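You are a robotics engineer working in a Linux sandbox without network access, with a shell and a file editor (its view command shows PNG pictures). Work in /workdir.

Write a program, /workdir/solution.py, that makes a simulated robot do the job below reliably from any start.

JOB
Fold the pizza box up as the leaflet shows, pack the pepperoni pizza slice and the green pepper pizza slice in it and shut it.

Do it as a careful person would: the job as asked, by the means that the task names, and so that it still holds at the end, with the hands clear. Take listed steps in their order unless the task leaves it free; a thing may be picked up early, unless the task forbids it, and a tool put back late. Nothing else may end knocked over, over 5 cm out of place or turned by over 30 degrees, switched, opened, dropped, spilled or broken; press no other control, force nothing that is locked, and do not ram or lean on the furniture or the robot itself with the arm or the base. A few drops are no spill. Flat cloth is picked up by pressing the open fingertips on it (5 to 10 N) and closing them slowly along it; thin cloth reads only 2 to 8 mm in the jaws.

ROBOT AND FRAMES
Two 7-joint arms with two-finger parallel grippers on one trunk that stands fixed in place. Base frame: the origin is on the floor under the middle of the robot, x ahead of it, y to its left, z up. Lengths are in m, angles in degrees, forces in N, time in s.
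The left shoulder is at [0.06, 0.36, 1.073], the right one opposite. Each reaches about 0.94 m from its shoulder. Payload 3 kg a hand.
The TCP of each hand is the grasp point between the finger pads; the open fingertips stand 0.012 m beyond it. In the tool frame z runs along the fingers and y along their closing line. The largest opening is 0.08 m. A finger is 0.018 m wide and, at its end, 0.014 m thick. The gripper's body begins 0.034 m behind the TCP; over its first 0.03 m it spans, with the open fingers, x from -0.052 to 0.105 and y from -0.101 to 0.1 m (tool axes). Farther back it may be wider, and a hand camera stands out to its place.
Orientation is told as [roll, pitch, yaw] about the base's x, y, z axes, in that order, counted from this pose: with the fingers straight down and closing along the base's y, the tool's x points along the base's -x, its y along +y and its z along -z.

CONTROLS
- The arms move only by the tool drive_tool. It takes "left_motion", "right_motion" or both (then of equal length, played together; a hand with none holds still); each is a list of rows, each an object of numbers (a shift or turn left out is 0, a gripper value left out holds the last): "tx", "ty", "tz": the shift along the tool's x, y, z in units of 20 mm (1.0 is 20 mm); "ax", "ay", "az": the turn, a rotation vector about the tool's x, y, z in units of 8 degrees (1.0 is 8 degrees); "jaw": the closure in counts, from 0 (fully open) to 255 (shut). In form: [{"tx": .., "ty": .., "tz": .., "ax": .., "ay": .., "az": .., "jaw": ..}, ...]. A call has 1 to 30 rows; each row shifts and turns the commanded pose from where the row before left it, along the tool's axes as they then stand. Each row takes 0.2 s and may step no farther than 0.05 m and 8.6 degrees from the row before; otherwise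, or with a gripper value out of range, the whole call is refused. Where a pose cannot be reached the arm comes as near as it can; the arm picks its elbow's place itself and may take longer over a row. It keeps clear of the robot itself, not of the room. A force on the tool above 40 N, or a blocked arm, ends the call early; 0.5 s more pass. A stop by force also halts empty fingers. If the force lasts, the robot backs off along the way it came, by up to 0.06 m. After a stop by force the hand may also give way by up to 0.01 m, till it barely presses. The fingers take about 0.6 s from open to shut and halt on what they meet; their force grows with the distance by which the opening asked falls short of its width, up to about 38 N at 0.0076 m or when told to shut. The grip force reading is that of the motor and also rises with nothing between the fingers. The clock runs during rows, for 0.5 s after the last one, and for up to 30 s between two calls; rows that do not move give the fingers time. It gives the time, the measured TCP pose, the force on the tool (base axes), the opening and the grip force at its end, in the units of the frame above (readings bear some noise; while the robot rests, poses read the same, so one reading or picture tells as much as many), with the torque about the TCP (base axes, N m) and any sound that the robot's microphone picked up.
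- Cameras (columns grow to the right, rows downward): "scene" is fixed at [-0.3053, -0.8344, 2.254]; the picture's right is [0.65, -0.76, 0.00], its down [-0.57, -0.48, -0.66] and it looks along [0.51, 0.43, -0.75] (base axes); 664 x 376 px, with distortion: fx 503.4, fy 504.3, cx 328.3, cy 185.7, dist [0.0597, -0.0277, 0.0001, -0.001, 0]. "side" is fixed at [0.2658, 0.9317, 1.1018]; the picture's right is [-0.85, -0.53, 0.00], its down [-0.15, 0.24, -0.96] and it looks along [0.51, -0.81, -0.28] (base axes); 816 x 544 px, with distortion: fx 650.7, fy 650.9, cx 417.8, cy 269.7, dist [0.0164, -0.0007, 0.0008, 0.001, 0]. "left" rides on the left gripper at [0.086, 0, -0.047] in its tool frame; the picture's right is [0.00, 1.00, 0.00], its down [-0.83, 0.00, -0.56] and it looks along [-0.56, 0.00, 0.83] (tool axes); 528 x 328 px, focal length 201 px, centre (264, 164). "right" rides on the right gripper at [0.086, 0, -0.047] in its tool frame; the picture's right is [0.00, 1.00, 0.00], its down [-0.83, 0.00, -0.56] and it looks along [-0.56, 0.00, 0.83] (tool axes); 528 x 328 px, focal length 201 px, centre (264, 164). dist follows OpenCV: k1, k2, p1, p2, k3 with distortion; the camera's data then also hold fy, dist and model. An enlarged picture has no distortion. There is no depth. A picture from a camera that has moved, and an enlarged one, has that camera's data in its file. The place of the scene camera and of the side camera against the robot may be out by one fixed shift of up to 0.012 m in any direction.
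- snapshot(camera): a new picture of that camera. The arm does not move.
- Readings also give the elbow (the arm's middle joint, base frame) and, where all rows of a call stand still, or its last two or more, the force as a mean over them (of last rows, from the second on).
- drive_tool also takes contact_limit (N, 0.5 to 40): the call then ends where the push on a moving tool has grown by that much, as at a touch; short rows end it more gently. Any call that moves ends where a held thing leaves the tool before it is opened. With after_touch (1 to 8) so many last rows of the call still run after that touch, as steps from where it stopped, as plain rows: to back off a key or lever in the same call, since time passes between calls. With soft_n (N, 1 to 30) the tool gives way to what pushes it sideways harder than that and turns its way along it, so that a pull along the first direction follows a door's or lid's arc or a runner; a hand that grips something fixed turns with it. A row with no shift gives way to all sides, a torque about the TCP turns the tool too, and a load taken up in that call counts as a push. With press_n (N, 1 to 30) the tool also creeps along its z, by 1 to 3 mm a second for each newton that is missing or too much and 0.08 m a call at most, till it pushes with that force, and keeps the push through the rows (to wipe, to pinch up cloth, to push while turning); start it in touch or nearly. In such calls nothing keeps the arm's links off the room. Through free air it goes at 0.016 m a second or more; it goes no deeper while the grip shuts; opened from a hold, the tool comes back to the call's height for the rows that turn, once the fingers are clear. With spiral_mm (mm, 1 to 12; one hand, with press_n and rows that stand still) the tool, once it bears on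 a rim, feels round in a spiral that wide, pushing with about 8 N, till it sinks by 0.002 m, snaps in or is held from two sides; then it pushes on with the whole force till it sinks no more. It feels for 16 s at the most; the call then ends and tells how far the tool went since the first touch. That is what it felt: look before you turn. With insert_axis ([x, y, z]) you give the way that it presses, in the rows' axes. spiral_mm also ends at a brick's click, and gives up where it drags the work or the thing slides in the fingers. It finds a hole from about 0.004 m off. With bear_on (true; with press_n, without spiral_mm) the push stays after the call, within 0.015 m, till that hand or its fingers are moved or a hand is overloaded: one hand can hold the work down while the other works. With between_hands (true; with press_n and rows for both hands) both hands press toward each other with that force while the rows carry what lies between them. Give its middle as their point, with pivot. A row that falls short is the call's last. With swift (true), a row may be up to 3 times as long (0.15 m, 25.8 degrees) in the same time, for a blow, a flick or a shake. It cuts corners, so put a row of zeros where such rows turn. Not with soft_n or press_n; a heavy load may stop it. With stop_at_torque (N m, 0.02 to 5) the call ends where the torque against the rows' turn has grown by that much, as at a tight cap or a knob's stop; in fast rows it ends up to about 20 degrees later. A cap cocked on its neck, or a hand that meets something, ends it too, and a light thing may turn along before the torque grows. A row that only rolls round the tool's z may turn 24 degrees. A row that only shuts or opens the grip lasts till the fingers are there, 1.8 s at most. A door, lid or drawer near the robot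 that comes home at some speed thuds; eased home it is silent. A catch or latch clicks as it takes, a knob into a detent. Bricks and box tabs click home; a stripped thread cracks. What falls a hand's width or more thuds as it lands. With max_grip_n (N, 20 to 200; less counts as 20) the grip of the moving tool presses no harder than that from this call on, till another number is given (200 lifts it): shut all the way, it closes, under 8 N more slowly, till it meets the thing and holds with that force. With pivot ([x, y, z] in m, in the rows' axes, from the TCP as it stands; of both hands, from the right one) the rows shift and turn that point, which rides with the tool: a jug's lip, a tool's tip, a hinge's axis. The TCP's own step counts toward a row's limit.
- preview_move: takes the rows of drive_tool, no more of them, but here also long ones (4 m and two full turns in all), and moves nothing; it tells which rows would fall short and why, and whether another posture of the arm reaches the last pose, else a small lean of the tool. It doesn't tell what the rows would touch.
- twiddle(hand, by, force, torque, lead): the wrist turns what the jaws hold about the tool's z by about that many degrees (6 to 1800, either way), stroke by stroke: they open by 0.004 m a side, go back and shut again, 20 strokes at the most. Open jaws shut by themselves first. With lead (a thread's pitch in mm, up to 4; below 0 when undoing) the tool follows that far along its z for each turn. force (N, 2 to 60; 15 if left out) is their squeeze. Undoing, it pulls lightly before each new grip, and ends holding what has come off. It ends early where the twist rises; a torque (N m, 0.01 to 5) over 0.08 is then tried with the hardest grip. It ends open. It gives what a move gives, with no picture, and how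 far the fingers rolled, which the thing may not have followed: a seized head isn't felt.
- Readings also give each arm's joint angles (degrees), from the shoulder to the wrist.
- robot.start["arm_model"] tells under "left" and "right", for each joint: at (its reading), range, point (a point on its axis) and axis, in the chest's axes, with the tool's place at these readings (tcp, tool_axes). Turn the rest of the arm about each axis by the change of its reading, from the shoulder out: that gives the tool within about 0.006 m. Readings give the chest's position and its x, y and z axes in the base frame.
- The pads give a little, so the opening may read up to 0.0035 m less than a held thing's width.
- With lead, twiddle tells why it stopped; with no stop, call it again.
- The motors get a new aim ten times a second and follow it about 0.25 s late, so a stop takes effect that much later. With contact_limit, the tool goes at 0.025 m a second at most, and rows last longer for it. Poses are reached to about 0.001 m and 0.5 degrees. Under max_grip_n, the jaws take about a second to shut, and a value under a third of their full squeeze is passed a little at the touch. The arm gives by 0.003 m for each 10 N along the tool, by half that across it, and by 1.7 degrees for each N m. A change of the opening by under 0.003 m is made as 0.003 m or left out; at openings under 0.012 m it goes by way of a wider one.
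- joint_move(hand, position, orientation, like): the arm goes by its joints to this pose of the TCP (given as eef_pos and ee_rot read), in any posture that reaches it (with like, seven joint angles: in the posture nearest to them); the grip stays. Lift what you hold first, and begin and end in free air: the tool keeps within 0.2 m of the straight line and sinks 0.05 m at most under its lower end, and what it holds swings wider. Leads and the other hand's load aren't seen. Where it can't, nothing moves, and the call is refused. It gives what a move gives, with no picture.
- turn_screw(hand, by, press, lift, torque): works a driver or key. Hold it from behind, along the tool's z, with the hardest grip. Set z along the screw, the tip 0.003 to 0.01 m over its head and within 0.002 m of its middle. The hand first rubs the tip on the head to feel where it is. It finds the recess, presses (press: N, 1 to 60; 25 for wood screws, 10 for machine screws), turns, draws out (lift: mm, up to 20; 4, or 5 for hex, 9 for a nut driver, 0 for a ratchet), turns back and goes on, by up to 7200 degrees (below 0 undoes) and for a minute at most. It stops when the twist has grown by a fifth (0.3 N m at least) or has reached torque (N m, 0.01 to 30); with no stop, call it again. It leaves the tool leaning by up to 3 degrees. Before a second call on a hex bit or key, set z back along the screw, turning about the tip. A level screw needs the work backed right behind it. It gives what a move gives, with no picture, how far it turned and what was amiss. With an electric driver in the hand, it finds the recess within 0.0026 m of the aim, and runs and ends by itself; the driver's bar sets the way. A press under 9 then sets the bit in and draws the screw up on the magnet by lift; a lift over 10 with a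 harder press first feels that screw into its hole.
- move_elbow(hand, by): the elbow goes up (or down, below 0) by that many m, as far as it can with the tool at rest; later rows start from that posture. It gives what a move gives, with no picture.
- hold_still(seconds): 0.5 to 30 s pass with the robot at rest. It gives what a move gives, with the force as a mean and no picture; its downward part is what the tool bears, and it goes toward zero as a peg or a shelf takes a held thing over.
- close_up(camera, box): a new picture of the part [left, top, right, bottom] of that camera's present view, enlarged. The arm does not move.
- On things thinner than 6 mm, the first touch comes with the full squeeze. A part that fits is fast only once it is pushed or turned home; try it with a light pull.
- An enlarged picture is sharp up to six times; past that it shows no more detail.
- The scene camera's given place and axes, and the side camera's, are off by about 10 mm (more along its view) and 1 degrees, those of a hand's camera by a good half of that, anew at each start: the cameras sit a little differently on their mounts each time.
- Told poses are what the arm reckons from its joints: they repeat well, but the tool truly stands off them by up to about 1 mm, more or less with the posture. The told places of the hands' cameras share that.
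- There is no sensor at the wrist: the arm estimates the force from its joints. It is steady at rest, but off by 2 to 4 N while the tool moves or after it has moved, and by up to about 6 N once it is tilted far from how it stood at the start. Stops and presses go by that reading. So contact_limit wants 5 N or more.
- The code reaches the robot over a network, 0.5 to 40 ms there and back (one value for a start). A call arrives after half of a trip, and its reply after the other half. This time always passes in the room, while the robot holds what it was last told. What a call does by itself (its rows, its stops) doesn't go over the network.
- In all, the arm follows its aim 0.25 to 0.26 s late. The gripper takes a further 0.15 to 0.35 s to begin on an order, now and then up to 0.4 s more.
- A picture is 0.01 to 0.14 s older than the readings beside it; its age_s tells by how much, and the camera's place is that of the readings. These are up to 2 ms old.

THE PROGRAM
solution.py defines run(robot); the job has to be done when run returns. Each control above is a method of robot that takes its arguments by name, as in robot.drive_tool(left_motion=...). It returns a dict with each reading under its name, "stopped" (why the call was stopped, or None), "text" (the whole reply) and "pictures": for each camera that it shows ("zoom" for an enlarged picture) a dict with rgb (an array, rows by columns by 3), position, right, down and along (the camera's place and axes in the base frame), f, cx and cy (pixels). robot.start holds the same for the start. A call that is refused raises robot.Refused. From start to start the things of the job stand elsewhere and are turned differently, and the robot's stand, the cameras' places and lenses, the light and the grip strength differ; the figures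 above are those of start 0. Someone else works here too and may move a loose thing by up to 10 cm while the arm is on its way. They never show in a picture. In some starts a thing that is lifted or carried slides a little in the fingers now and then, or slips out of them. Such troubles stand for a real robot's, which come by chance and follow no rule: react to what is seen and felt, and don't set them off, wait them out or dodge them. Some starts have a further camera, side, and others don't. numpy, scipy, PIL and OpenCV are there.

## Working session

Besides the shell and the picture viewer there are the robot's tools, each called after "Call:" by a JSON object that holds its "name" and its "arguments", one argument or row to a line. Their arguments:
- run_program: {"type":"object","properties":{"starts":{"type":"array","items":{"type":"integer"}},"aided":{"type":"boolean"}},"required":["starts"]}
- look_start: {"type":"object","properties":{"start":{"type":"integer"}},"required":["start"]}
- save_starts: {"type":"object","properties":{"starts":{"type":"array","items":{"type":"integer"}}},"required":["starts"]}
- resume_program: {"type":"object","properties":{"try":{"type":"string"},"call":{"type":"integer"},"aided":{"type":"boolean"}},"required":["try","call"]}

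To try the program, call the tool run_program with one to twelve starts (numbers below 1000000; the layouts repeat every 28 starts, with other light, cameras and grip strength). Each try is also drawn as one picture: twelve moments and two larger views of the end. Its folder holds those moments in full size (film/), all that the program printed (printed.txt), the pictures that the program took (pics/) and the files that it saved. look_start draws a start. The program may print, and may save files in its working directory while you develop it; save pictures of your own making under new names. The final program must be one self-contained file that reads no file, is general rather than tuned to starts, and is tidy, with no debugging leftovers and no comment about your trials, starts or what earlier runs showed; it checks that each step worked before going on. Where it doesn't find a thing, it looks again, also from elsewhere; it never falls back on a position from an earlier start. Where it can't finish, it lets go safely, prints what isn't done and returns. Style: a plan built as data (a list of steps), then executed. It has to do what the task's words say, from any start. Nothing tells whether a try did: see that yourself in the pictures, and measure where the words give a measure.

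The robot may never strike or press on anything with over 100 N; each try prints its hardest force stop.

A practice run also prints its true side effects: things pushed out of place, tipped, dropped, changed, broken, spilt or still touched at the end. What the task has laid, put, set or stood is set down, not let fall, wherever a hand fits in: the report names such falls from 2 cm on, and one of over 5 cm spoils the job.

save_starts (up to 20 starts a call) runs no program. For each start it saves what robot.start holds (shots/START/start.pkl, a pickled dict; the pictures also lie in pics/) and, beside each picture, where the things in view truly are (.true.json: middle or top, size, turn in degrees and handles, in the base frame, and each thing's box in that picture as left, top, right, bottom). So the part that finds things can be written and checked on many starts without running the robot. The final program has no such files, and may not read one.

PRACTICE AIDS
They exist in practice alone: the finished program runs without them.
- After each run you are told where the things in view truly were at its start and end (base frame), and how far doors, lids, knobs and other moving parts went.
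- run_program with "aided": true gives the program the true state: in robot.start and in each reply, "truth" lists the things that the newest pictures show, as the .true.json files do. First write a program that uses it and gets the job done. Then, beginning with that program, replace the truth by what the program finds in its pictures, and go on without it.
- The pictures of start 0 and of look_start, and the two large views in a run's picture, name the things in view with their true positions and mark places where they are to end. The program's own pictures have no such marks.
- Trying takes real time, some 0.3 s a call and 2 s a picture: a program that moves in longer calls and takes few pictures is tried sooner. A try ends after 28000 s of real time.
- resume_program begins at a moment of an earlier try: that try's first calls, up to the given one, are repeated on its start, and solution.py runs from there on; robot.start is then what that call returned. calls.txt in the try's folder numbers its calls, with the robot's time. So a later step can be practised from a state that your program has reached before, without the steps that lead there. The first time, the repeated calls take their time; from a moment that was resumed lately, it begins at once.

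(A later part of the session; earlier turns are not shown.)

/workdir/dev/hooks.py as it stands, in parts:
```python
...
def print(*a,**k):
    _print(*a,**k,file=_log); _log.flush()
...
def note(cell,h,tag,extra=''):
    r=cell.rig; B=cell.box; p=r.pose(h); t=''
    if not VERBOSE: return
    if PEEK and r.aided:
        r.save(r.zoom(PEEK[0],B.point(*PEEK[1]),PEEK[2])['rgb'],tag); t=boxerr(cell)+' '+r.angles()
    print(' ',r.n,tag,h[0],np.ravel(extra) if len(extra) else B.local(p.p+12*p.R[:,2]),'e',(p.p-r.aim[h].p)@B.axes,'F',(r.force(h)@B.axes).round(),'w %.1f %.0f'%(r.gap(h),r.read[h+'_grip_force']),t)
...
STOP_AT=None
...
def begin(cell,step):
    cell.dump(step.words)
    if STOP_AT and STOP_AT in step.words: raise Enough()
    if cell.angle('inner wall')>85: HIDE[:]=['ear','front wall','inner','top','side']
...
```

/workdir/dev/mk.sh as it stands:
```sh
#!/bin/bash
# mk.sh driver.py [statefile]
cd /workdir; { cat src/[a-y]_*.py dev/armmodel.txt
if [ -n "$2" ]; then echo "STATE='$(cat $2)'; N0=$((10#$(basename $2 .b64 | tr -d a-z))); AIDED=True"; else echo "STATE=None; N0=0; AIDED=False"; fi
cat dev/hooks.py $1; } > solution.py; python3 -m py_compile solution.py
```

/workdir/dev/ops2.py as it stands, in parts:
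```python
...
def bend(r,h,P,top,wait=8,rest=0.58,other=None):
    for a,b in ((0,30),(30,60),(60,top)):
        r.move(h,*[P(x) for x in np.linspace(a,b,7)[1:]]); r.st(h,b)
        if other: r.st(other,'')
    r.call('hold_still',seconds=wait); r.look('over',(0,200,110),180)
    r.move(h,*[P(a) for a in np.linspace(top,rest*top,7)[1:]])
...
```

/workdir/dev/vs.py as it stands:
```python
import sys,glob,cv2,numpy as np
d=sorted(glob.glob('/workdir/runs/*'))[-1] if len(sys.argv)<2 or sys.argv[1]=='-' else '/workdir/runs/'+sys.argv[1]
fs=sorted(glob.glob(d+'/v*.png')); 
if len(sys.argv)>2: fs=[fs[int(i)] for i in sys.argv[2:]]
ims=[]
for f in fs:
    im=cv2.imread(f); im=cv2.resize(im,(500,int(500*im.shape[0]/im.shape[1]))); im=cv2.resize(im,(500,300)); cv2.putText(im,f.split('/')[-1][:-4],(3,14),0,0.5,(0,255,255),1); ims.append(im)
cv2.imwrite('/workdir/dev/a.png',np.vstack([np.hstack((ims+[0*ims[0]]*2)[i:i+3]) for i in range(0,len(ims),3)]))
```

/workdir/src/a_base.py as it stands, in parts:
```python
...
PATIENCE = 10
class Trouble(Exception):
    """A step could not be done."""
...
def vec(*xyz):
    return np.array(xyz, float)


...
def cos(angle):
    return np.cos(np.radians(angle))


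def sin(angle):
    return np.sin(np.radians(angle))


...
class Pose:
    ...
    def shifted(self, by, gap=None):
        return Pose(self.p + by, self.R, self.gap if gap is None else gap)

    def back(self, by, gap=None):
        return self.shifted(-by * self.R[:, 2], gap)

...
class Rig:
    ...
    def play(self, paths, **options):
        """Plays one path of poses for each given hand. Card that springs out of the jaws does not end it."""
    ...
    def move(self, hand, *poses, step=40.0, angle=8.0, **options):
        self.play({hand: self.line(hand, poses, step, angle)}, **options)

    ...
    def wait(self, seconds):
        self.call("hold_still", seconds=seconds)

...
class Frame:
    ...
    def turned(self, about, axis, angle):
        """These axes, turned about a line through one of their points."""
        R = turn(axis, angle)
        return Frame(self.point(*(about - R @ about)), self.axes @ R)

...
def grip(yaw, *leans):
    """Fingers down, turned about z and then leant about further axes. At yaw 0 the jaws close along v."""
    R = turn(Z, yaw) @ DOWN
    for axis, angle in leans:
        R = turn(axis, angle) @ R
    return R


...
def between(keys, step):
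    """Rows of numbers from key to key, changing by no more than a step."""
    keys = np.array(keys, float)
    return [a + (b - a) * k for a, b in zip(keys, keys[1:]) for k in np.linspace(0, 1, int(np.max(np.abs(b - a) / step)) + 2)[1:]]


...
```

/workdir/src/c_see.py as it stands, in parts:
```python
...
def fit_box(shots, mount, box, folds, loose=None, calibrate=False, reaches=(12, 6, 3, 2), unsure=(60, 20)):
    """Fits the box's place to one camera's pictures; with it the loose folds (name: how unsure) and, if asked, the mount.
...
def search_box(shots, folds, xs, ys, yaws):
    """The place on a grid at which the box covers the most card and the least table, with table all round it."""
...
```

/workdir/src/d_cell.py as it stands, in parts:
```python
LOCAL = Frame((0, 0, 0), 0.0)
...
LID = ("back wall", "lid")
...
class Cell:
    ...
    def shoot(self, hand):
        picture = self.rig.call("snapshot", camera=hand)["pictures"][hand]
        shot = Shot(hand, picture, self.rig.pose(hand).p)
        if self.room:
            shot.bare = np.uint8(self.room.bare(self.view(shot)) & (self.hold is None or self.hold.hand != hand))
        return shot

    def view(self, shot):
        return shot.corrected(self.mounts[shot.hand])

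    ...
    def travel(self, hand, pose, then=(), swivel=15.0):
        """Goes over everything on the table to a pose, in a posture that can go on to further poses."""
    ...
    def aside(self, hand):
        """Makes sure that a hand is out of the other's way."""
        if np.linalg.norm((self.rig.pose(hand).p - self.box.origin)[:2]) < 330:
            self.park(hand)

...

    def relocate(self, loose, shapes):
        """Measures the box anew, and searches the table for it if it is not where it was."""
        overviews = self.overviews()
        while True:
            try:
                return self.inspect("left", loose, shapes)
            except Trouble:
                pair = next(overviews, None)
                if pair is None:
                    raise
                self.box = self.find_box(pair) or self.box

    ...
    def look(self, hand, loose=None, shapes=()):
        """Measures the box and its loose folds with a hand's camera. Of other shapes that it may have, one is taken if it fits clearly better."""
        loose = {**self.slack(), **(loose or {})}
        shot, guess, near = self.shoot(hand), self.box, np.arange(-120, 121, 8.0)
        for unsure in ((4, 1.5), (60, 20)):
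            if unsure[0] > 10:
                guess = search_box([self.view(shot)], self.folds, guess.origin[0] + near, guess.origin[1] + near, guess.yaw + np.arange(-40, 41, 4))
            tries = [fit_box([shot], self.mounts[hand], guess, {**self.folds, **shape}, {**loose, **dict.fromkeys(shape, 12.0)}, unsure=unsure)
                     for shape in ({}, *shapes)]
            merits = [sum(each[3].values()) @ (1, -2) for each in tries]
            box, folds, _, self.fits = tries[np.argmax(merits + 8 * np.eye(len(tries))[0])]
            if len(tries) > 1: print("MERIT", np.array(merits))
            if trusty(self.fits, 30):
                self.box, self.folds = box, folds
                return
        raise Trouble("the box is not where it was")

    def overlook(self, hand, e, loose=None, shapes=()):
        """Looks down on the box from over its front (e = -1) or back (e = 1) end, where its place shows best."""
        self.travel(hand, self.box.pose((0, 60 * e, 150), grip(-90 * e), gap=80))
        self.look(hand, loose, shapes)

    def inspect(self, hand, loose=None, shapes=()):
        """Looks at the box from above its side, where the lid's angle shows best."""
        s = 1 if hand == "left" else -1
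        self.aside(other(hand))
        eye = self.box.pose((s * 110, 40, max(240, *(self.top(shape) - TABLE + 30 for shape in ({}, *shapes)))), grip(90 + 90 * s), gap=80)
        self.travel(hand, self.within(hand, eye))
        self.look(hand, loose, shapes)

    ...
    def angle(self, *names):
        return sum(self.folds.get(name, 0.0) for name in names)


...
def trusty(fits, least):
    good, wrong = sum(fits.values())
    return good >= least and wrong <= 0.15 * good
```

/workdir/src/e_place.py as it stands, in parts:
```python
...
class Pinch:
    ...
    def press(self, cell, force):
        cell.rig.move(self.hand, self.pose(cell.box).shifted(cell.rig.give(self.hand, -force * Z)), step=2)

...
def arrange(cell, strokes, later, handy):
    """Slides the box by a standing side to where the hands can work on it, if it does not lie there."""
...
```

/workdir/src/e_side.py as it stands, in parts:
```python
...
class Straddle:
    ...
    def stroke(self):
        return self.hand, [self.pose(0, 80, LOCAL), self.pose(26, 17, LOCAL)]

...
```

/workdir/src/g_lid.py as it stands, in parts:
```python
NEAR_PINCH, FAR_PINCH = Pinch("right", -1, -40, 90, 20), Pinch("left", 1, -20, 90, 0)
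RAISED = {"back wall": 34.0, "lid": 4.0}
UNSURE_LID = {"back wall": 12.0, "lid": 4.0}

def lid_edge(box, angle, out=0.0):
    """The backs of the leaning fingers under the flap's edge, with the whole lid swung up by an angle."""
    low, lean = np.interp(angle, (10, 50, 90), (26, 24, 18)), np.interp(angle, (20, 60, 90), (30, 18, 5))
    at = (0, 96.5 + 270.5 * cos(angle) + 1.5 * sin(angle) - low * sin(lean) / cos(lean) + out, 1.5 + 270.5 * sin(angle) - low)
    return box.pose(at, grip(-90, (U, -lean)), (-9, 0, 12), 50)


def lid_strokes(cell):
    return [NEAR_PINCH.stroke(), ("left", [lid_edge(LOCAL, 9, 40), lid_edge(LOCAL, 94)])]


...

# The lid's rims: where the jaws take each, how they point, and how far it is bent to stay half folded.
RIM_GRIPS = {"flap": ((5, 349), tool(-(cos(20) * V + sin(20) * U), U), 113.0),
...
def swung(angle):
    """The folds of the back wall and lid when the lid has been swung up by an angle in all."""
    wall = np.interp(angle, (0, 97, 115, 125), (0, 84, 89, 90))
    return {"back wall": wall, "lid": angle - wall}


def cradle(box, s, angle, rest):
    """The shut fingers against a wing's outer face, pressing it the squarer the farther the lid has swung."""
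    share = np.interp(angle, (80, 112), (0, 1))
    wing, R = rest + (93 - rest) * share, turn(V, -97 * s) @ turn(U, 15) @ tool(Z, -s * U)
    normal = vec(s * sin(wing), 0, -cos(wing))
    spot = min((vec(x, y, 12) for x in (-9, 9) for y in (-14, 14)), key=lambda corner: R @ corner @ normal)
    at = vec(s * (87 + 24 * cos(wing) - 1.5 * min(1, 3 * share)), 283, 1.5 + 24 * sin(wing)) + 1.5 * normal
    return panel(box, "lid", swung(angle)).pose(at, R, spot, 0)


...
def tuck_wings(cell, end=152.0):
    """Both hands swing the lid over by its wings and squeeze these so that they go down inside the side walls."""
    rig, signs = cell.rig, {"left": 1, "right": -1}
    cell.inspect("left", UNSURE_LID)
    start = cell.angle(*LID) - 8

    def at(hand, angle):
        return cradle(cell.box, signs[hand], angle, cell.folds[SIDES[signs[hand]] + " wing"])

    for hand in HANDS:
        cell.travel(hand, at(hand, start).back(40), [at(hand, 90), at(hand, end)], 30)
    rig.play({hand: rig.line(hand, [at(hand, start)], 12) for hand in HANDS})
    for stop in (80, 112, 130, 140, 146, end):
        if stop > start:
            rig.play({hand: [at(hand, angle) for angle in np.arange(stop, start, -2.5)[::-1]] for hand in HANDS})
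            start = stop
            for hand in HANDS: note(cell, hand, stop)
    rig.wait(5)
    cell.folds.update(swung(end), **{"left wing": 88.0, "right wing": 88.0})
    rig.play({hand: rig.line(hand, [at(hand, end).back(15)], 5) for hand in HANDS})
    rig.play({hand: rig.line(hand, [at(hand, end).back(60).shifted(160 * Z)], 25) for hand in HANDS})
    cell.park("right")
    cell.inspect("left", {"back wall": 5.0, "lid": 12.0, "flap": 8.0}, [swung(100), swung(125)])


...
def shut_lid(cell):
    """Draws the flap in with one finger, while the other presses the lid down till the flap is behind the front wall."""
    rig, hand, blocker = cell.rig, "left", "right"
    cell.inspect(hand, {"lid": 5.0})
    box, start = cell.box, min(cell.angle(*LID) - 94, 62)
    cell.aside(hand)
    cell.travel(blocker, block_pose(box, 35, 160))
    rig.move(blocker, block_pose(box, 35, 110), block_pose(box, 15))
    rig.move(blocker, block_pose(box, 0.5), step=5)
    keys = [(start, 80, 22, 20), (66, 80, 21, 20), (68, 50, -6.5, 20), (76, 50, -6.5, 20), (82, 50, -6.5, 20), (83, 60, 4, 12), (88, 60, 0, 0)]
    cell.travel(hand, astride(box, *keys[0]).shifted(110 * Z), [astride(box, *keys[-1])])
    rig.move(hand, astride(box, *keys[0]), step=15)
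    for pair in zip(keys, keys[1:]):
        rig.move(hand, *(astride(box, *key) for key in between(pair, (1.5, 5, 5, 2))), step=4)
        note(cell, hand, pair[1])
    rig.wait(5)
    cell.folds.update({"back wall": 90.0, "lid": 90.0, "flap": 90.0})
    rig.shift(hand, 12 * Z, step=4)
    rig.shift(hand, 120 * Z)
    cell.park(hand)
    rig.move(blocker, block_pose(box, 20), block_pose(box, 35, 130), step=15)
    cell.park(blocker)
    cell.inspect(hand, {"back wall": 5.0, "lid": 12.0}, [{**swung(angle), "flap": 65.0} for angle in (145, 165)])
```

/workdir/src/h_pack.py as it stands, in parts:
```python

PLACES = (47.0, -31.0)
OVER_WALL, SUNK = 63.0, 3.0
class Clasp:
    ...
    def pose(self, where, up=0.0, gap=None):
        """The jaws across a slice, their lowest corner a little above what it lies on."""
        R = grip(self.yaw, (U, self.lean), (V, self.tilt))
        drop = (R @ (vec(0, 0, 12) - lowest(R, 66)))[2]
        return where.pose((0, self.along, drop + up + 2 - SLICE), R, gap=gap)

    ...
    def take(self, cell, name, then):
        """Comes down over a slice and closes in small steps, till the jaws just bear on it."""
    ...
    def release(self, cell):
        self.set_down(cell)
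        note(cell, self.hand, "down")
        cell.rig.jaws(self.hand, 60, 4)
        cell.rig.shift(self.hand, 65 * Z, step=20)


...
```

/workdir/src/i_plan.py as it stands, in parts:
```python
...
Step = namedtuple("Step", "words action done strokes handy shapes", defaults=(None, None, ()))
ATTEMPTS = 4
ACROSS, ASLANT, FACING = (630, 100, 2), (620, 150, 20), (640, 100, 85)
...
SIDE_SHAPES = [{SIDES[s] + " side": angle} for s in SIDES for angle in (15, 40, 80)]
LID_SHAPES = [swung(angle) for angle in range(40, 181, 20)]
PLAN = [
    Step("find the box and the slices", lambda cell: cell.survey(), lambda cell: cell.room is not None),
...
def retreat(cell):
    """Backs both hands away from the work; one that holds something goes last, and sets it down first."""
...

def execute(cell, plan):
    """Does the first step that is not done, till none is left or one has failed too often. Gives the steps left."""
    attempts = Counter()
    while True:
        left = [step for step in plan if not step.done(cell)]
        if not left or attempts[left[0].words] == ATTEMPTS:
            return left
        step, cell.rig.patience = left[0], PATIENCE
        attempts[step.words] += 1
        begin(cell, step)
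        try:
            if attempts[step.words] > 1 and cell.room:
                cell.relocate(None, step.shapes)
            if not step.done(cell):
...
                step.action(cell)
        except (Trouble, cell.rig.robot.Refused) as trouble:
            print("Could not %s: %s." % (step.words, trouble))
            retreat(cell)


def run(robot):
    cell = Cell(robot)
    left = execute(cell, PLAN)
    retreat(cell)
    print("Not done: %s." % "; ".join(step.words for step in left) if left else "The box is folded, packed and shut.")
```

View /workdir/dev/a.png

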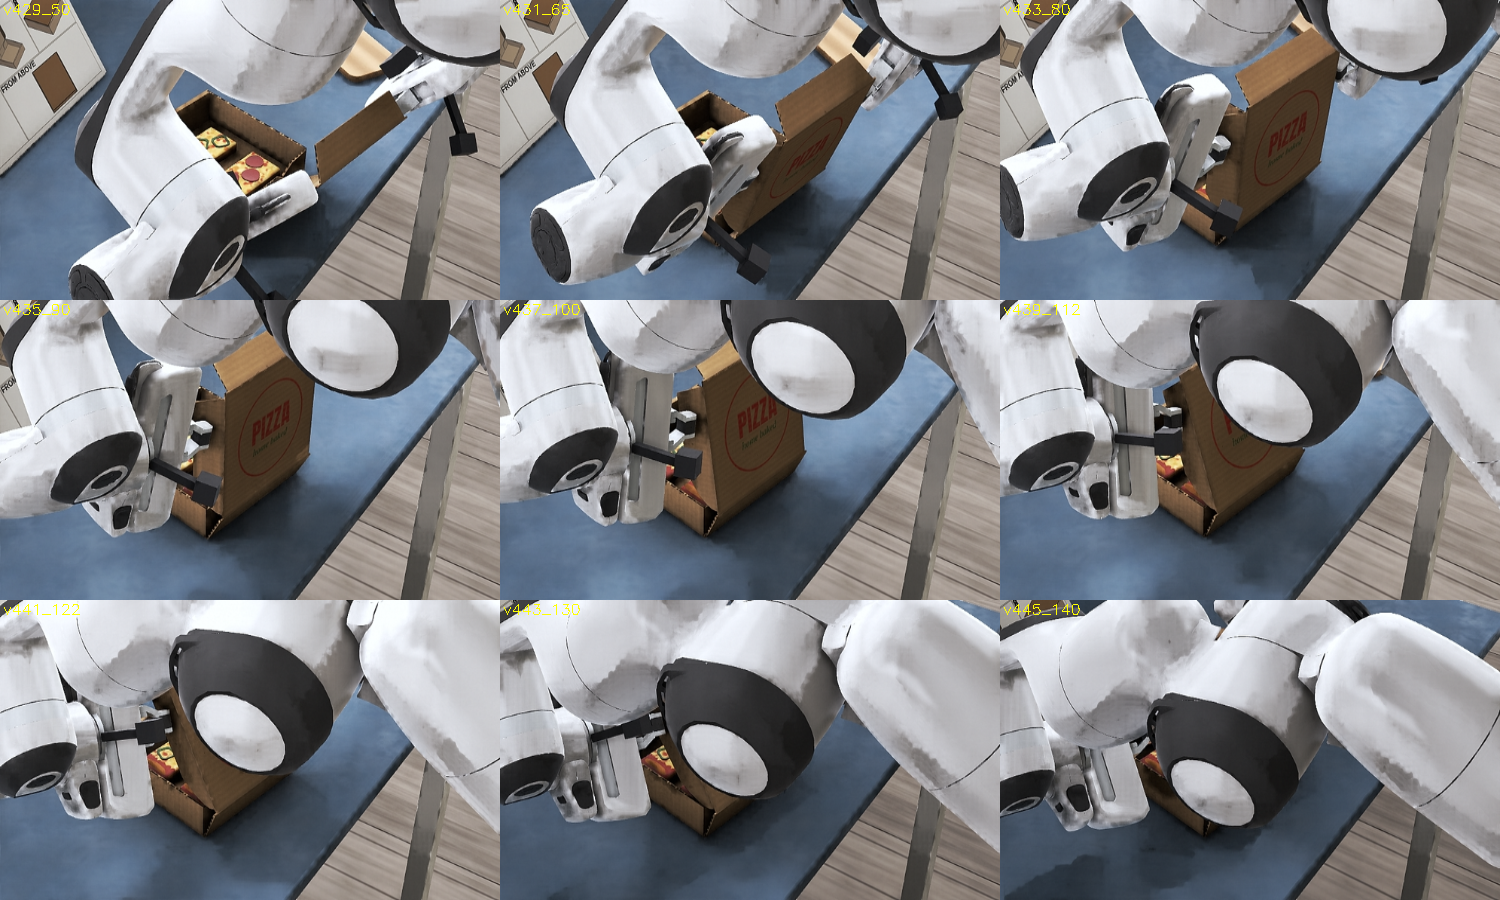

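```bash
cd /workdir; python3 - <<'P'
def sub(f,a,b,n=1):
    s=open(f).read(); assert s.count(a)>=1,(f,a); assert n==0 or s.count(a)==n,(f,a,s.count(a)); open(f,'w').write(s.replace(a,b))
f='src/g_lid.py'
s=open(f).read(); a=s.index('def lid_strokes'); b=s.index("# The lid's rims")
s=s[:a]+'''def lid_back(box, angle, radius, lean):
    """The fingertips on the lid's outer face, at an angle and a distance from the back wall's crease."""
    at = (0, 96.5 + radius * cos(angle) + 1.5 * sin(angle), 1.5 + radius * sin(angle) - 1.5 * cos(angle))
    return box.pose(at, grip(-90, (U, -lean)), (-9, 0, 12), 50)


# The fingertips slide down the lid before they push it upright: so the back wall's crease bends and the lid's own stays firm.
LID_SWING = 66.0
LID_PUSH = [(LID_SWING, 250, 20), (69, 248, 63), (71, 150, 62), (80, 115, 54), (90, 100, 44), (97.5, 100, 42)]


def lid_strokes(cell):
    return [NEAR_PINCH.stroke(), ("left", [lid_edge(LOCAL, 9, 40), *(lid_back(LOCAL, *key) for key in LID_PUSH)])]


def raise_lid(cell):
    """Tips the tray so that the other hand gets under the lid, which then swings the back wall upright and lets it spring back."""
    rig, pinch, hand = cell.rig, NEAR_PINCH, "left"
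    cell.aside(hand)
    pinch.take(cell)
    box, start = cell.box, max(cell.angle(*LID) - 5, 9)
    push = [lid_back(box, *key) for key in [LID_PUSH[0], *between(LID_PUSH, (3, 20, 7))]]
    cell.travel(hand, lid_edge(box, start, 40).shifted(60 * Z), push[::4])
    tips = [pinch.pose(box.turned(vec(0, -98, 0), U, angle)) for angle in range(0, 13, 2)]
    rig.play({pinch.hand: tips})
    rig.move(hand, lid_edge(box, start, 30), lid_edge(box, start), step=10)
    rig.play({pinch.hand: tips[::-1]})
    pinch.press(cell, 8)
    rig.move(hand, *(lid_edge(box, angle) for angle in np.arange(start + 1, LID_SWING, 3)))
    note(cell, hand, "edge")
    rig.move(hand, *push)
    note(cell, hand, "up")
    rig.wait(HOLD)
    note(cell, hand, "held")
    rig.move(hand, *push[::-1], *(lid_edge(box, angle) for angle in np.arange(LID_SWING, 34, -5)), lid_edge(box, 40, 40).shifted(40 * Z))
    cell.folds.update(RAISED)
    pinch.release(cell)
    cell.look(pinch.hand, UNSURE_LID, [swung(8)])


HOLD = 20
'''+s[b:]
s=s.replace('RAISED = {"back wall": 34.0, "lid": 4.0}','RAISED = {"back wall": 42.0, "lid": 2.0}')
open(f,'w').write(s)
f='src/d_cell.py'
s=open(f).read(); a=s.index('        shot, guess, near = self.shoot(hand)'); b=s.index('    def overlook')
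s=s[:a]+'''        shot, known, near = self.shoot(hand), self.box, np.arange(-120, 121, 8.0)

        def fit(shape, far):
            folds, guess = {**self.folds, **shape}, known
            if far:
                guess = search_box([self.view(shot)], folds, known.origin[0] + near, known.origin[1] + near, known.yaw + np.arange(-40, 41, 4))
            return fit_box([shot], self.mounts[hand], guess, folds, {**loose, **dict.fromkeys(shape, 12.0)}, unsure=(60, 20) if far else (4, 1.5))

        for far in (False, True):
            tries = [fit(shape, far) for shape in ({}, *shapes)]
            merits = [sum(each[3].values()) @ (1, -2) for each in tries]
            box, folds, _, self.fits = tries[np.argmax(merits + 8 * np.eye(len(tries))[0])]
            if len(tries) > 1: print("MERIT", np.array(merits))
            if trusty(self.fits, 30):
                self.box, self.folds = box, folds
                return
        raise Trouble("the box is not where it was")

'''+s[b:]
s=s.replace('def relocate(self, loose, shapes):','def relocate(self, shapes):').replace('return self.inspect("left", loose, shapes)','return self.inspect("left", None, shapes)')
open(f,'w').write(s)
f='src/i_plan.py'
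s=open(f).read(); a=s.index('def execute'); b=s.index('def run(')
s=s[:a]+'''def execute(cell, plan):
    """Does the first step that is not done, till none is left or one has taken too many goes. Gives the steps left."""
    goes, failed = Counter(), None
    while True:
        left = [step for step in plan if step is failed or not step.done(cell)]
        if not left or goes[left[0].words] >= GOES:
            return left
        step, cell.rig.patience = left[0], PATIENCE
        goes[step.words] += 1
        begin(cell, step)
        try:
            if failed:
                cell.relocate(failed.shapes)
                failed = None
                continue
            if step.strokes and cell.angle(*LID) < 70:
                arrange(cell, step.strokes(cell), [each.strokes(cell) for each in left[1:] if each.handy == step.handy], step.handy)
            step.action(cell)
        except (Trouble, cell.rig.robot.Refused) as trouble:
            print("Could not %s: %s." % (step.words, trouble))
            failed = failed or (step if cell.room else None)
            retreat(cell)


'''+s[b:]
s=s.replace('ATTEMPTS = 4','GOES = 8')
s=s.replace('LID_SHAPES = [swung(angle) for angle in range(40, 181, 20)]\n','')
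open(f,'w').write(s)
f='src/g_lid.py'
sub(f,'''def cradle(box''','''def lid_shape(angle, wings, flap=65.5):
    return {**swung(angle), "left wing": wings, "right wing": wings, "flap": flap}


LID_SHAPES = [*(lid_shape(angle, 58.0) for angle in (45, 70, 95)), *(lid_shape(angle, 88.0) for angle in (125, 150, 170)), lid_shape(180, 88.0, 90.0)]


def cradle(box''')
sub(f,'''cell.inspect("left", {"back wall": 5.0, "lid": 12.0, "flap": 8.0}, [swung(100), swung(125)])''','''cell.inspect("left", {"back wall": 3.0, "lid": 12.0}, LID_SHAPES[:4])''')
sub(f,'''cell.inspect(hand, {"back wall": 5.0, "lid": 12.0}, [{**swung(angle), "flap": 65.0} for angle in (145, 165)])''','''cell.inspect(hand, {"back wall": 3.0, "lid": 5.0}, LID_SHAPES[4:6])''')
sub('src/h_pack.py','PLACES = (47.0, -31.0)','PLACES = (45.0, -31.0)')
P
cat > dev/e38.py <<'E'
VERBOSE=1; PEEK=('scene',(0,150,90),210); STOP_AT='flap'
E
dev/mk.sh dev/e38.py runs/070_start1/state243.b64
```

```text
(no output)
```

Call:
{"name": "resume_program", "arguments": {
  "try": "070_start1",
  "call": 243,
  "aided": true
}}

```text
start 1: the program ran to its end; ended at 611 s after 42 calls; force stops 0; side effects: none; picture: runs/077_start1/film.png
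truly, at the start (base frame, m): pizza box middle [0.642, 0.087, 0.741], turned -3.0 degrees; pepperoni pizza slice middle [0.618, -0.292, 0.761], turned -115.0 degrees; pizza box inside top [0.642, 0.088, 0.743], turned -3.0 degrees; green pepper pizza slice middle [0.759, -0.367, 0.761], turned -120.0 degrees; pizza box left back ear middle [0.532, 0.212, 0.741], turned to 0.0 degrees (shut 90.0, open 0.0); pizza box back wall middle [0.648, 0.207, 0.741], turned to -0.0 degrees (shut 90.0, open 0.0); pizza box left side middle [0.526, 0.092, 0.741], turned to 0.0 degrees (shut 90.0, open 0.0); pizza box left lid wing middle [0.548, 0.331, 0.741], turned to 0.0 degrees (shut 90.0, open 0.0); pizza box lid middle [0.653, 0.323, 0.741], turned to 0.0 degrees (shut 90.0, open 0.0); pizza box right back ear middle [0.763, 0.201, 0.741], turned to 0.0 degrees (shut 90.0, open 0.0); pizza box right side middle [0.757, 0.081, 0.741], turned to 0.0 degrees (shut 90.0, open 0.0); pizza box left front ear middle [0.521, -0.03, 0.741], turned to -0.0 degrees (shut 90.0, open 0.0); serving board middle [0.688, -0.329, 0.746], turned -118.0 degrees; pizza box front wall middle [0.636, -0.034, 0.741], turned to -0.0 degrees (shut 90.0, open 0.0); pizza box wall top middle [0.635, -0.061, 0.741], turned to -0.0 degrees (shut 90.0, open 0.0); pizza box right lid wing middle [0.759, 0.321, 0.741], turned to 0.0 degrees (shut 90.0, open 0.0)
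truly, at the end (base frame, m): pizza box middle [0.619, 0.151, 0.741], turned 20.0 degrees; pepperoni pizza slice middle [0.618, -0.292, 0.761], turned -115.0 degrees; pizza box inside top [0.619, 0.152, 0.743], turned 20.0 degrees; green pepper pizza slice middle [0.759, -0.367, 0.761], turned -120.0 degrees; pizza box lid flap middle [0.528, 0.397, 0.927], turned to 1.4 degrees (shut 90.0, open 0.0); pizza box left side middle [0.533, 0.119, 0.766], turned to 89.7 degrees (shut 90.0, open 0.0); pizza box left front ear middle [0.593, 0.041, 0.766], turned to 89.6 degrees (shut 90.0, open 0.0); pizza box wall top middle [0.652, 0.063, 0.79], turned to 79.6 degrees (shut 90.0, open 0.0); pizza box inner wall middle [0.65, 0.066, 0.767], turned to 99.4 degrees (shut 90.0, open 0.0); pizza box front wall middle [0.653, 0.06, 0.766], turned to 89.5 degrees (shut 90.0, open 0.0); pizza box left back ear middle [0.525, 0.218, 0.766], turned to 85.2 degrees (shut 90.0, open 0.0); pizza box lid middle [0.552, 0.332, 0.841], turned to 14.9 degrees (shut 90.0, open 0.0); pizza box right front ear middle [0.711, 0.085, 0.766], turned to 89.6 degrees (shut 90.0, open 0.0); pizza box left lid wing middle [0.452, 0.297, 0.843], turned to 0.0 degrees (shut 90.0, open 0.0); pizza box right lid wing middle [0.651, 0.37, 0.843], turned to 0.2 degrees (shut 90.0, open 0.0); pizza box right side middle [0.706, 0.182, 0.766], turned to 88.7 degrees (shut 90.0, open 0.0)
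truly, parts that move: pizza box left back ear turns from 90 (shut) to 0 (open) degrees: 0 at the start, -13 to 139.9 on the way, 85.2 at the end; pizza box back wall turns from 90 (shut) to 0 (open) degrees: -0 at the start, -2.5 to 81.8 on the way, 36.1 at the end; pizza box left side turns from 90 (shut) to 0 (open) degrees: 0 at the start, 0 to 140.8 on the way, 89.7 at the end; pizza box left lid wing turns from 90 (shut) to 0 (open) degrees: 0 at the start, 0 to 0 on the way, 0 at the end; pizza box lid turns from 90 (shut) to 0 (open) degrees: 0 at the start, -1.4 to 34.8 on the way, 14.9 at the end; pizza box right back ear turns from 90 (shut) to 0 (open) degrees: 0 at the start, -11.4 to 142.8 on the way, 88.9 at the end; pizza box right side turns from 90 (shut) to 0 (open) degrees: 0 at the start, 0 to 140 on the way, 88.7 at the end; pizza box left front ear turns from 90 (shut) to 0 (open) degrees: -0 at the start, -13.1 to 148 on the way, 89.6 at the end
```

```bash
cd /workdir; d=$(ls -d runs/* | tail -1); echo $d; cut -c1-190 $d/log.txt; python3 dev/vs.py
```

```text
runs/077_start1
STATE 243 raise the back wall and the lid
SLIDE [638.5  93.5  -2.6] -> [632.3 112.4   5. ] [626.2 131.2  12.5] [620. 150.  20.] left -1 -90
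LOOK 248 l [641.  92.  -3.] moved 3.3 err [-0.2 -0.7  0.1] [150   0]  | 
LOOK 259 l [620. 151.  20.] moved 1.6 err [0.5 0.7 0. ] [148   0]  | 
LOOK 264 r [618. 152.  20.] moved 3.1 err [-1.5  2.   0.3] [163   0]  | 
  275 edge l [  0.  218.3 221.1] e [ 0.  -0.4  0.9] F [ 1.  2. -1.] w 49.9 0 err [-1.4  2.2  0.4] bwall=34 lid=35 flap=3
  277 up l [-0.3 91.7 95.4] e [-0.2  0.1  0.6] F [-1.  2.  0.] w 49.9 0 err [-1.4  2.2  0.4] bwall=79 lid=32
  279 held l [-0.1 90.9 96. ] e [-0.  -0.8  1.2] F [-1.  2.  0.] w 49.9 0 err [-1.4  2.2  0.4] bwall=82 lid=27
MERIT [143 106]
LOOK 285 r [617. 151.  21.] moved 1.2 err [-1.8  1.4  0.3] [145   1] bwall=41 lid=6 | lid=15
STATE 285 bend the lid's flap
ENOUGH
```

View /workdir/dev/a.png

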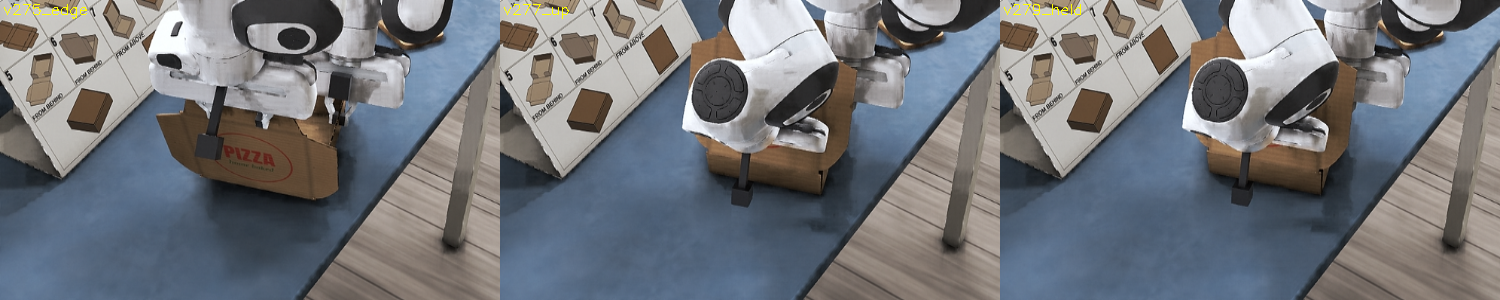

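```bash
cd /workdir; python3 - <<'P'
def sub(f,a,b,n=1):
    s=open(f).read(); assert s.count(a)>=1,(f,a); assert n==0 or s.count(a)==n,(f,a,s.count(a)); open(f,'w').write(s.replace(a,b))
f='src/g_lid.py'
sub(f,'(90, 100, 44), (97.5, 100, 42)]','(90, 100, 44), (94, 75, 39), (97, 60, 38)]')
sub(f,'HOLD = 20\n','')
sub(f,'rig.wait(HOLD)','rig.wait(10)')
sub(f,"# The fingertips slide down the lid before they push it upright: so the back wall's crease bends and the lid's own stays firm.","# The fingertips slide down the lid as they push it upright, so that the back wall's crease takes the whole bend.")
sub(f,'UNSURE_LID = {"back wall": 12.0, "lid": 4.0}','UNSURE_LID = {"back wall": 6.0, "lid": 8.0}')
sub(f,'RAISED = {"back wall": 42.0, "lid": 2.0}','RAISED = {"back wall": 41.0, "lid": 7.0}')
P
cat > dev/e38.py <<'E'
VERBOSE=1; PEEK=('scene',(0,100,80),210)
E
dev/mk.sh dev/e38.py runs/070_start1/state243.b64
```

```text
(no output)
```

Call:
{"name": "resume_program", "arguments": {
  "try": "070_start1",
  "call": 243,
  "aided": true
}}

```text
start 1: the program ran to its end; ended at 850 s after 163 calls; force stops 0; side effects: none; picture: runs/078_start1/film.png
truly, at the start (base frame, m): pizza box middle [0.642, 0.087, 0.741], turned -3.0 degrees; pepperoni pizza slice middle [0.618, -0.292, 0.761], turned -115.0 degrees; pizza box inside top [0.642, 0.088, 0.743], turned -3.0 degrees; green pepper pizza slice middle [0.759, -0.367, 0.761], turned -120.0 degrees; pizza box left back ear middle [0.532, 0.212, 0.741], turned to 0.0 degrees (shut 90.0, open 0.0); pizza box back wall middle [0.648, 0.207, 0.741], turned to -0.0 degrees (shut 90.0, open 0.0); pizza box left side middle [0.526, 0.092, 0.741], turned to 0.0 degrees (shut 90.0, open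 0.0); pizza box left lid wing middle [0.548, 0.331, 0.741], turned to 0.0 degrees (shut 90.0, open 0.0); pizza box lid middle [0.653, 0.323, 0.741], turned to 0.0 degrees (shut 90.0, open 0.0); pizza box right back ear middle [0.763, 0.201, 0.741], turned to 0.0 degrees (shut 90.0, open 0.0); pizza box right side middle [0.757, 0.081, 0.741], turned to 0.0 degrees (shut 90.0, open 0.0); pizza box left front ear middle [0.521, -0.03, 0.741], turned to -0.0 degrees (shut 90.0, open 0.0); serving board middle [0.688, -0.329, 0.746], turned -118.0 degrees; pizza box front wall middle [0.636, -0.034, 0.741], turned to -0.0 degrees (shut 90.0, open 0.0); pizza box wall top middle [0.635, -0.061, 0.741], turned to -0.0 degrees (shut 90.0, open 0.0); pizza box right lid wing middle [0.759, 0.321, 0.741], turned to 0.0 degrees (shut 90.0, open 0.0)
truly, at the end (base frame, m): pizza box middle [0.612, 0.147, 0.741], turned 22.0 degrees; pepperoni pizza slice middle [0.618, -0.292, 0.761], turned -115.0 degrees; pizza box inside top [0.612, 0.149, 0.743], turned 22.0 degrees; green pepper pizza slice middle [0.759, -0.367, 0.761], turned -120.0 degrees; pizza box lid flap middle [0.543, 0.32, 0.948], turned to 1.1 degrees (shut 90.0, open 0.0); pizza box left lid wing middle [0.453, 0.26, 0.843], turned to 0.0 degrees (shut 90.0, open 0.0); pizza box lid middle [0.552, 0.298, 0.84], turned to 67.7 degrees (shut 90.0, open 0.0); pizza box right lid wing middle [0.65, 0.338, 0.843], turned to 0.1 degrees (shut 90.0, open 0.0)
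truly, parts that move: pizza box left back ear turns from 90 (shut) to 0 (open) degrees: 0 at the start, 0 to 83.4 on the way, 82.3 at the end; pizza box back wall turns from 90 (shut) to 0 (open) degrees: -0 at the start, -2.5 to 29.3 on the way, 10.2 at the end; pizza box left side turns from 90 (shut) to 0 (open) degrees: 0 at the start, 0 to 89.8 on the way, 89.7 at the end; pizza box left lid wing turns from 90 (shut) to 0 (open) degrees: 0 at the start, 0 to 0 on the way, 0 at the end; pizza box lid turns from 90 (shut) to 0 (open) degrees: 0 at the start, -1.4 to 123.3 on the way, 67.7 at the end; pizza box right back ear turns from 90 (shut) to 0 (open) degrees: 0 at the start, 0 to 83.9 on the way, 83.7 at the end; pizza box right side turns from 90 (shut) to 0 (open) degrees: 0 at the start, 0 to 88.7 on the way, 88.7 at the end; pizza box left front ear turns from 90 (shut) to 0 (open) degrees: -0 at the start, -0 to 89.6 on the way, 89.6 at the end
```

```bash
cd /workdir; d=$(ls -d runs/* | tail -1); echo $d; grep -v "^SLICE\|^MERIT" $d/log.txt | grep -v "^  [0-9]* [0-9.]* r " | cut -c1-170 | head -70
```

```text
runs/078_start1
STATE 243 raise the back wall and the lid
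SLIDE [638.5  93.5  -2.6] -> [632.3 112.4   5. ] [626.2 131.2  12.5] [620. 150.  20.] left -1 -90
LOOK 248 l [641.  92.  -3.] moved 3.1 err [-0.3 -0.7  0.2] [150   0]  | 
LOOK 259 l [620. 150.  20.] moved 1.1 err [ 0.5 -0.1 -0.3] [153   0]  | 
LOOK 264 r [618. 151.  20.] moved 3.4 err [-1.1  2.   0.1] [168   0]  | 
  275 edge l [ -0.  217.9 221.2] e [-0.  -0.8  1. ] F [-0.  1. -1.] w 49.9 1 err [-1.5  2.8  0.5] bwall=29 lid=41 flap=2
  277 up l [-0.5 97.8 56.5] e [-0.4  0.   0.7] F [-1.  1.  1.] w 49.9 0 err [-1.8  2.3  0.3] bwall=13 lid=123
  279 held l [-0.5 97.7 56.6] e [-0.5 -0.1  0.8] F [-1.  1.  1.] w 49.9 0 err [-2.   1.9  0.4] bwall=14 lid=123
LOOK 285 r [617. 152.  21.] moved 2.0 err [-1.4  2.4  0.2] [126  10] bwall=53 lid=8 | bwall=11 lid=70
STATE 285 bend the lid's flap
LOOK 289 r [617. 152.  21.] moved 0.5 err [-1.8  2.5  0.3] [124  11] bwall=54 lid=8 | bwall=11 lid=70
  298 pinch l [  5.1 222.  219.7] e [ 0.1  0.  -0.5] F [-1. -1. -0.] w 0.0 16 err [-0.9  2.1  0.3] bwall=11 lid=69
Could not bend the lid's flap: the jaws missed the flap.
STATE 312 bend the lid's flap
LOST 314 left [153  23] bwall=11 lid=69
LOOK 320 l [620. 149.  20.] moved 6.0 err [ 1.5 -0.4 -0. ] [154  21] bwall=55 lid=10 | bwall=11 lid=69
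STATE 320 bend the lid's flap
LOOK 324 r [615. 151.  21.] moved 5.4 err [-2.   2.4  0.4] [128  14] bwall=55 lid=10 | bwall=11 lid=69
  333 pinch l [  4.7 210.4 226. ] e [-0.3  0.1 -0.3] F [ 0.  1. -2.] w 0.0 15 err [-0.7  1.8  0.1] bwall=11 lid=68
Could not bend the lid's flap: the jaws missed the flap.
STATE 346 bend the lid's flap
LOOK 348 l [617. 150.  21.] moved 2.4 err [ 1.6  0.1 -0.3] [154  19] bwall=56 lid=11 | bwall=11 lid=68
STATE 348 bend the lid's flap
LOOK 352 r [614. 151.  21.] moved 4.8 err [-1.5  2.5  0.1] [130  12] bwall=55 lid=11 | bwall=11 lid=68
  361 pinch l [  4.6 208.  227.6] e [-0.5  0.5  0.1] F [-1. -1. -0.] w 0.0 16 err [-0.6  2.  -0. ] bwall=10 lid=68
Could not bend the lid's flap: the jaws missed the flap.
STATE 374 bend the lid's flap
LOOK 376 l [615. 148.  21.] moved 3.6 err [ 1.6 -0.  -0. ] [157  20] bwall=55 lid=12 | bwall=10 lid=68
STATE 376 bend the lid's flap
LOOK 380 r [612. 149.  22.] moved 4.8 err [-1.6  2.3  0.4] [131  10] bwall=54 lid=12 | bwall=10 lid=68
  388 pinch l [  4.4 207.  227.6] e [-0.6  0.4 -0.2] F [-0.  0.  0.] w 0.0 16 err [-0.9  1.4 -0.1] bwall=10 lid=68
Could not bend the lid's flap: the jaws missed the flap.
STATE 401 bend the lid's flap
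LOOK 403 l [615. 147.  22.] moved 3.5 err [ 2.2 -0.7 -0. ] [156  18] bwall=54 lid=13 | bwall=10 lid=68
Not done: bend the lid's flap; bend the lid's right wing; bend the lid's left wing; pack one slice; pack the other slice; swing the lid over with its wings inside; shut t
TIMES 267 35 {'joint_move': 73, 'njoint_move': 32, 'drive_tool': 139, 'ndrive_tool': 107, 'snapshot': 7, 'nsnapshot': 16, 'close_up': 4, 'nclose_up': 7, 'hold_still': 9, 
```

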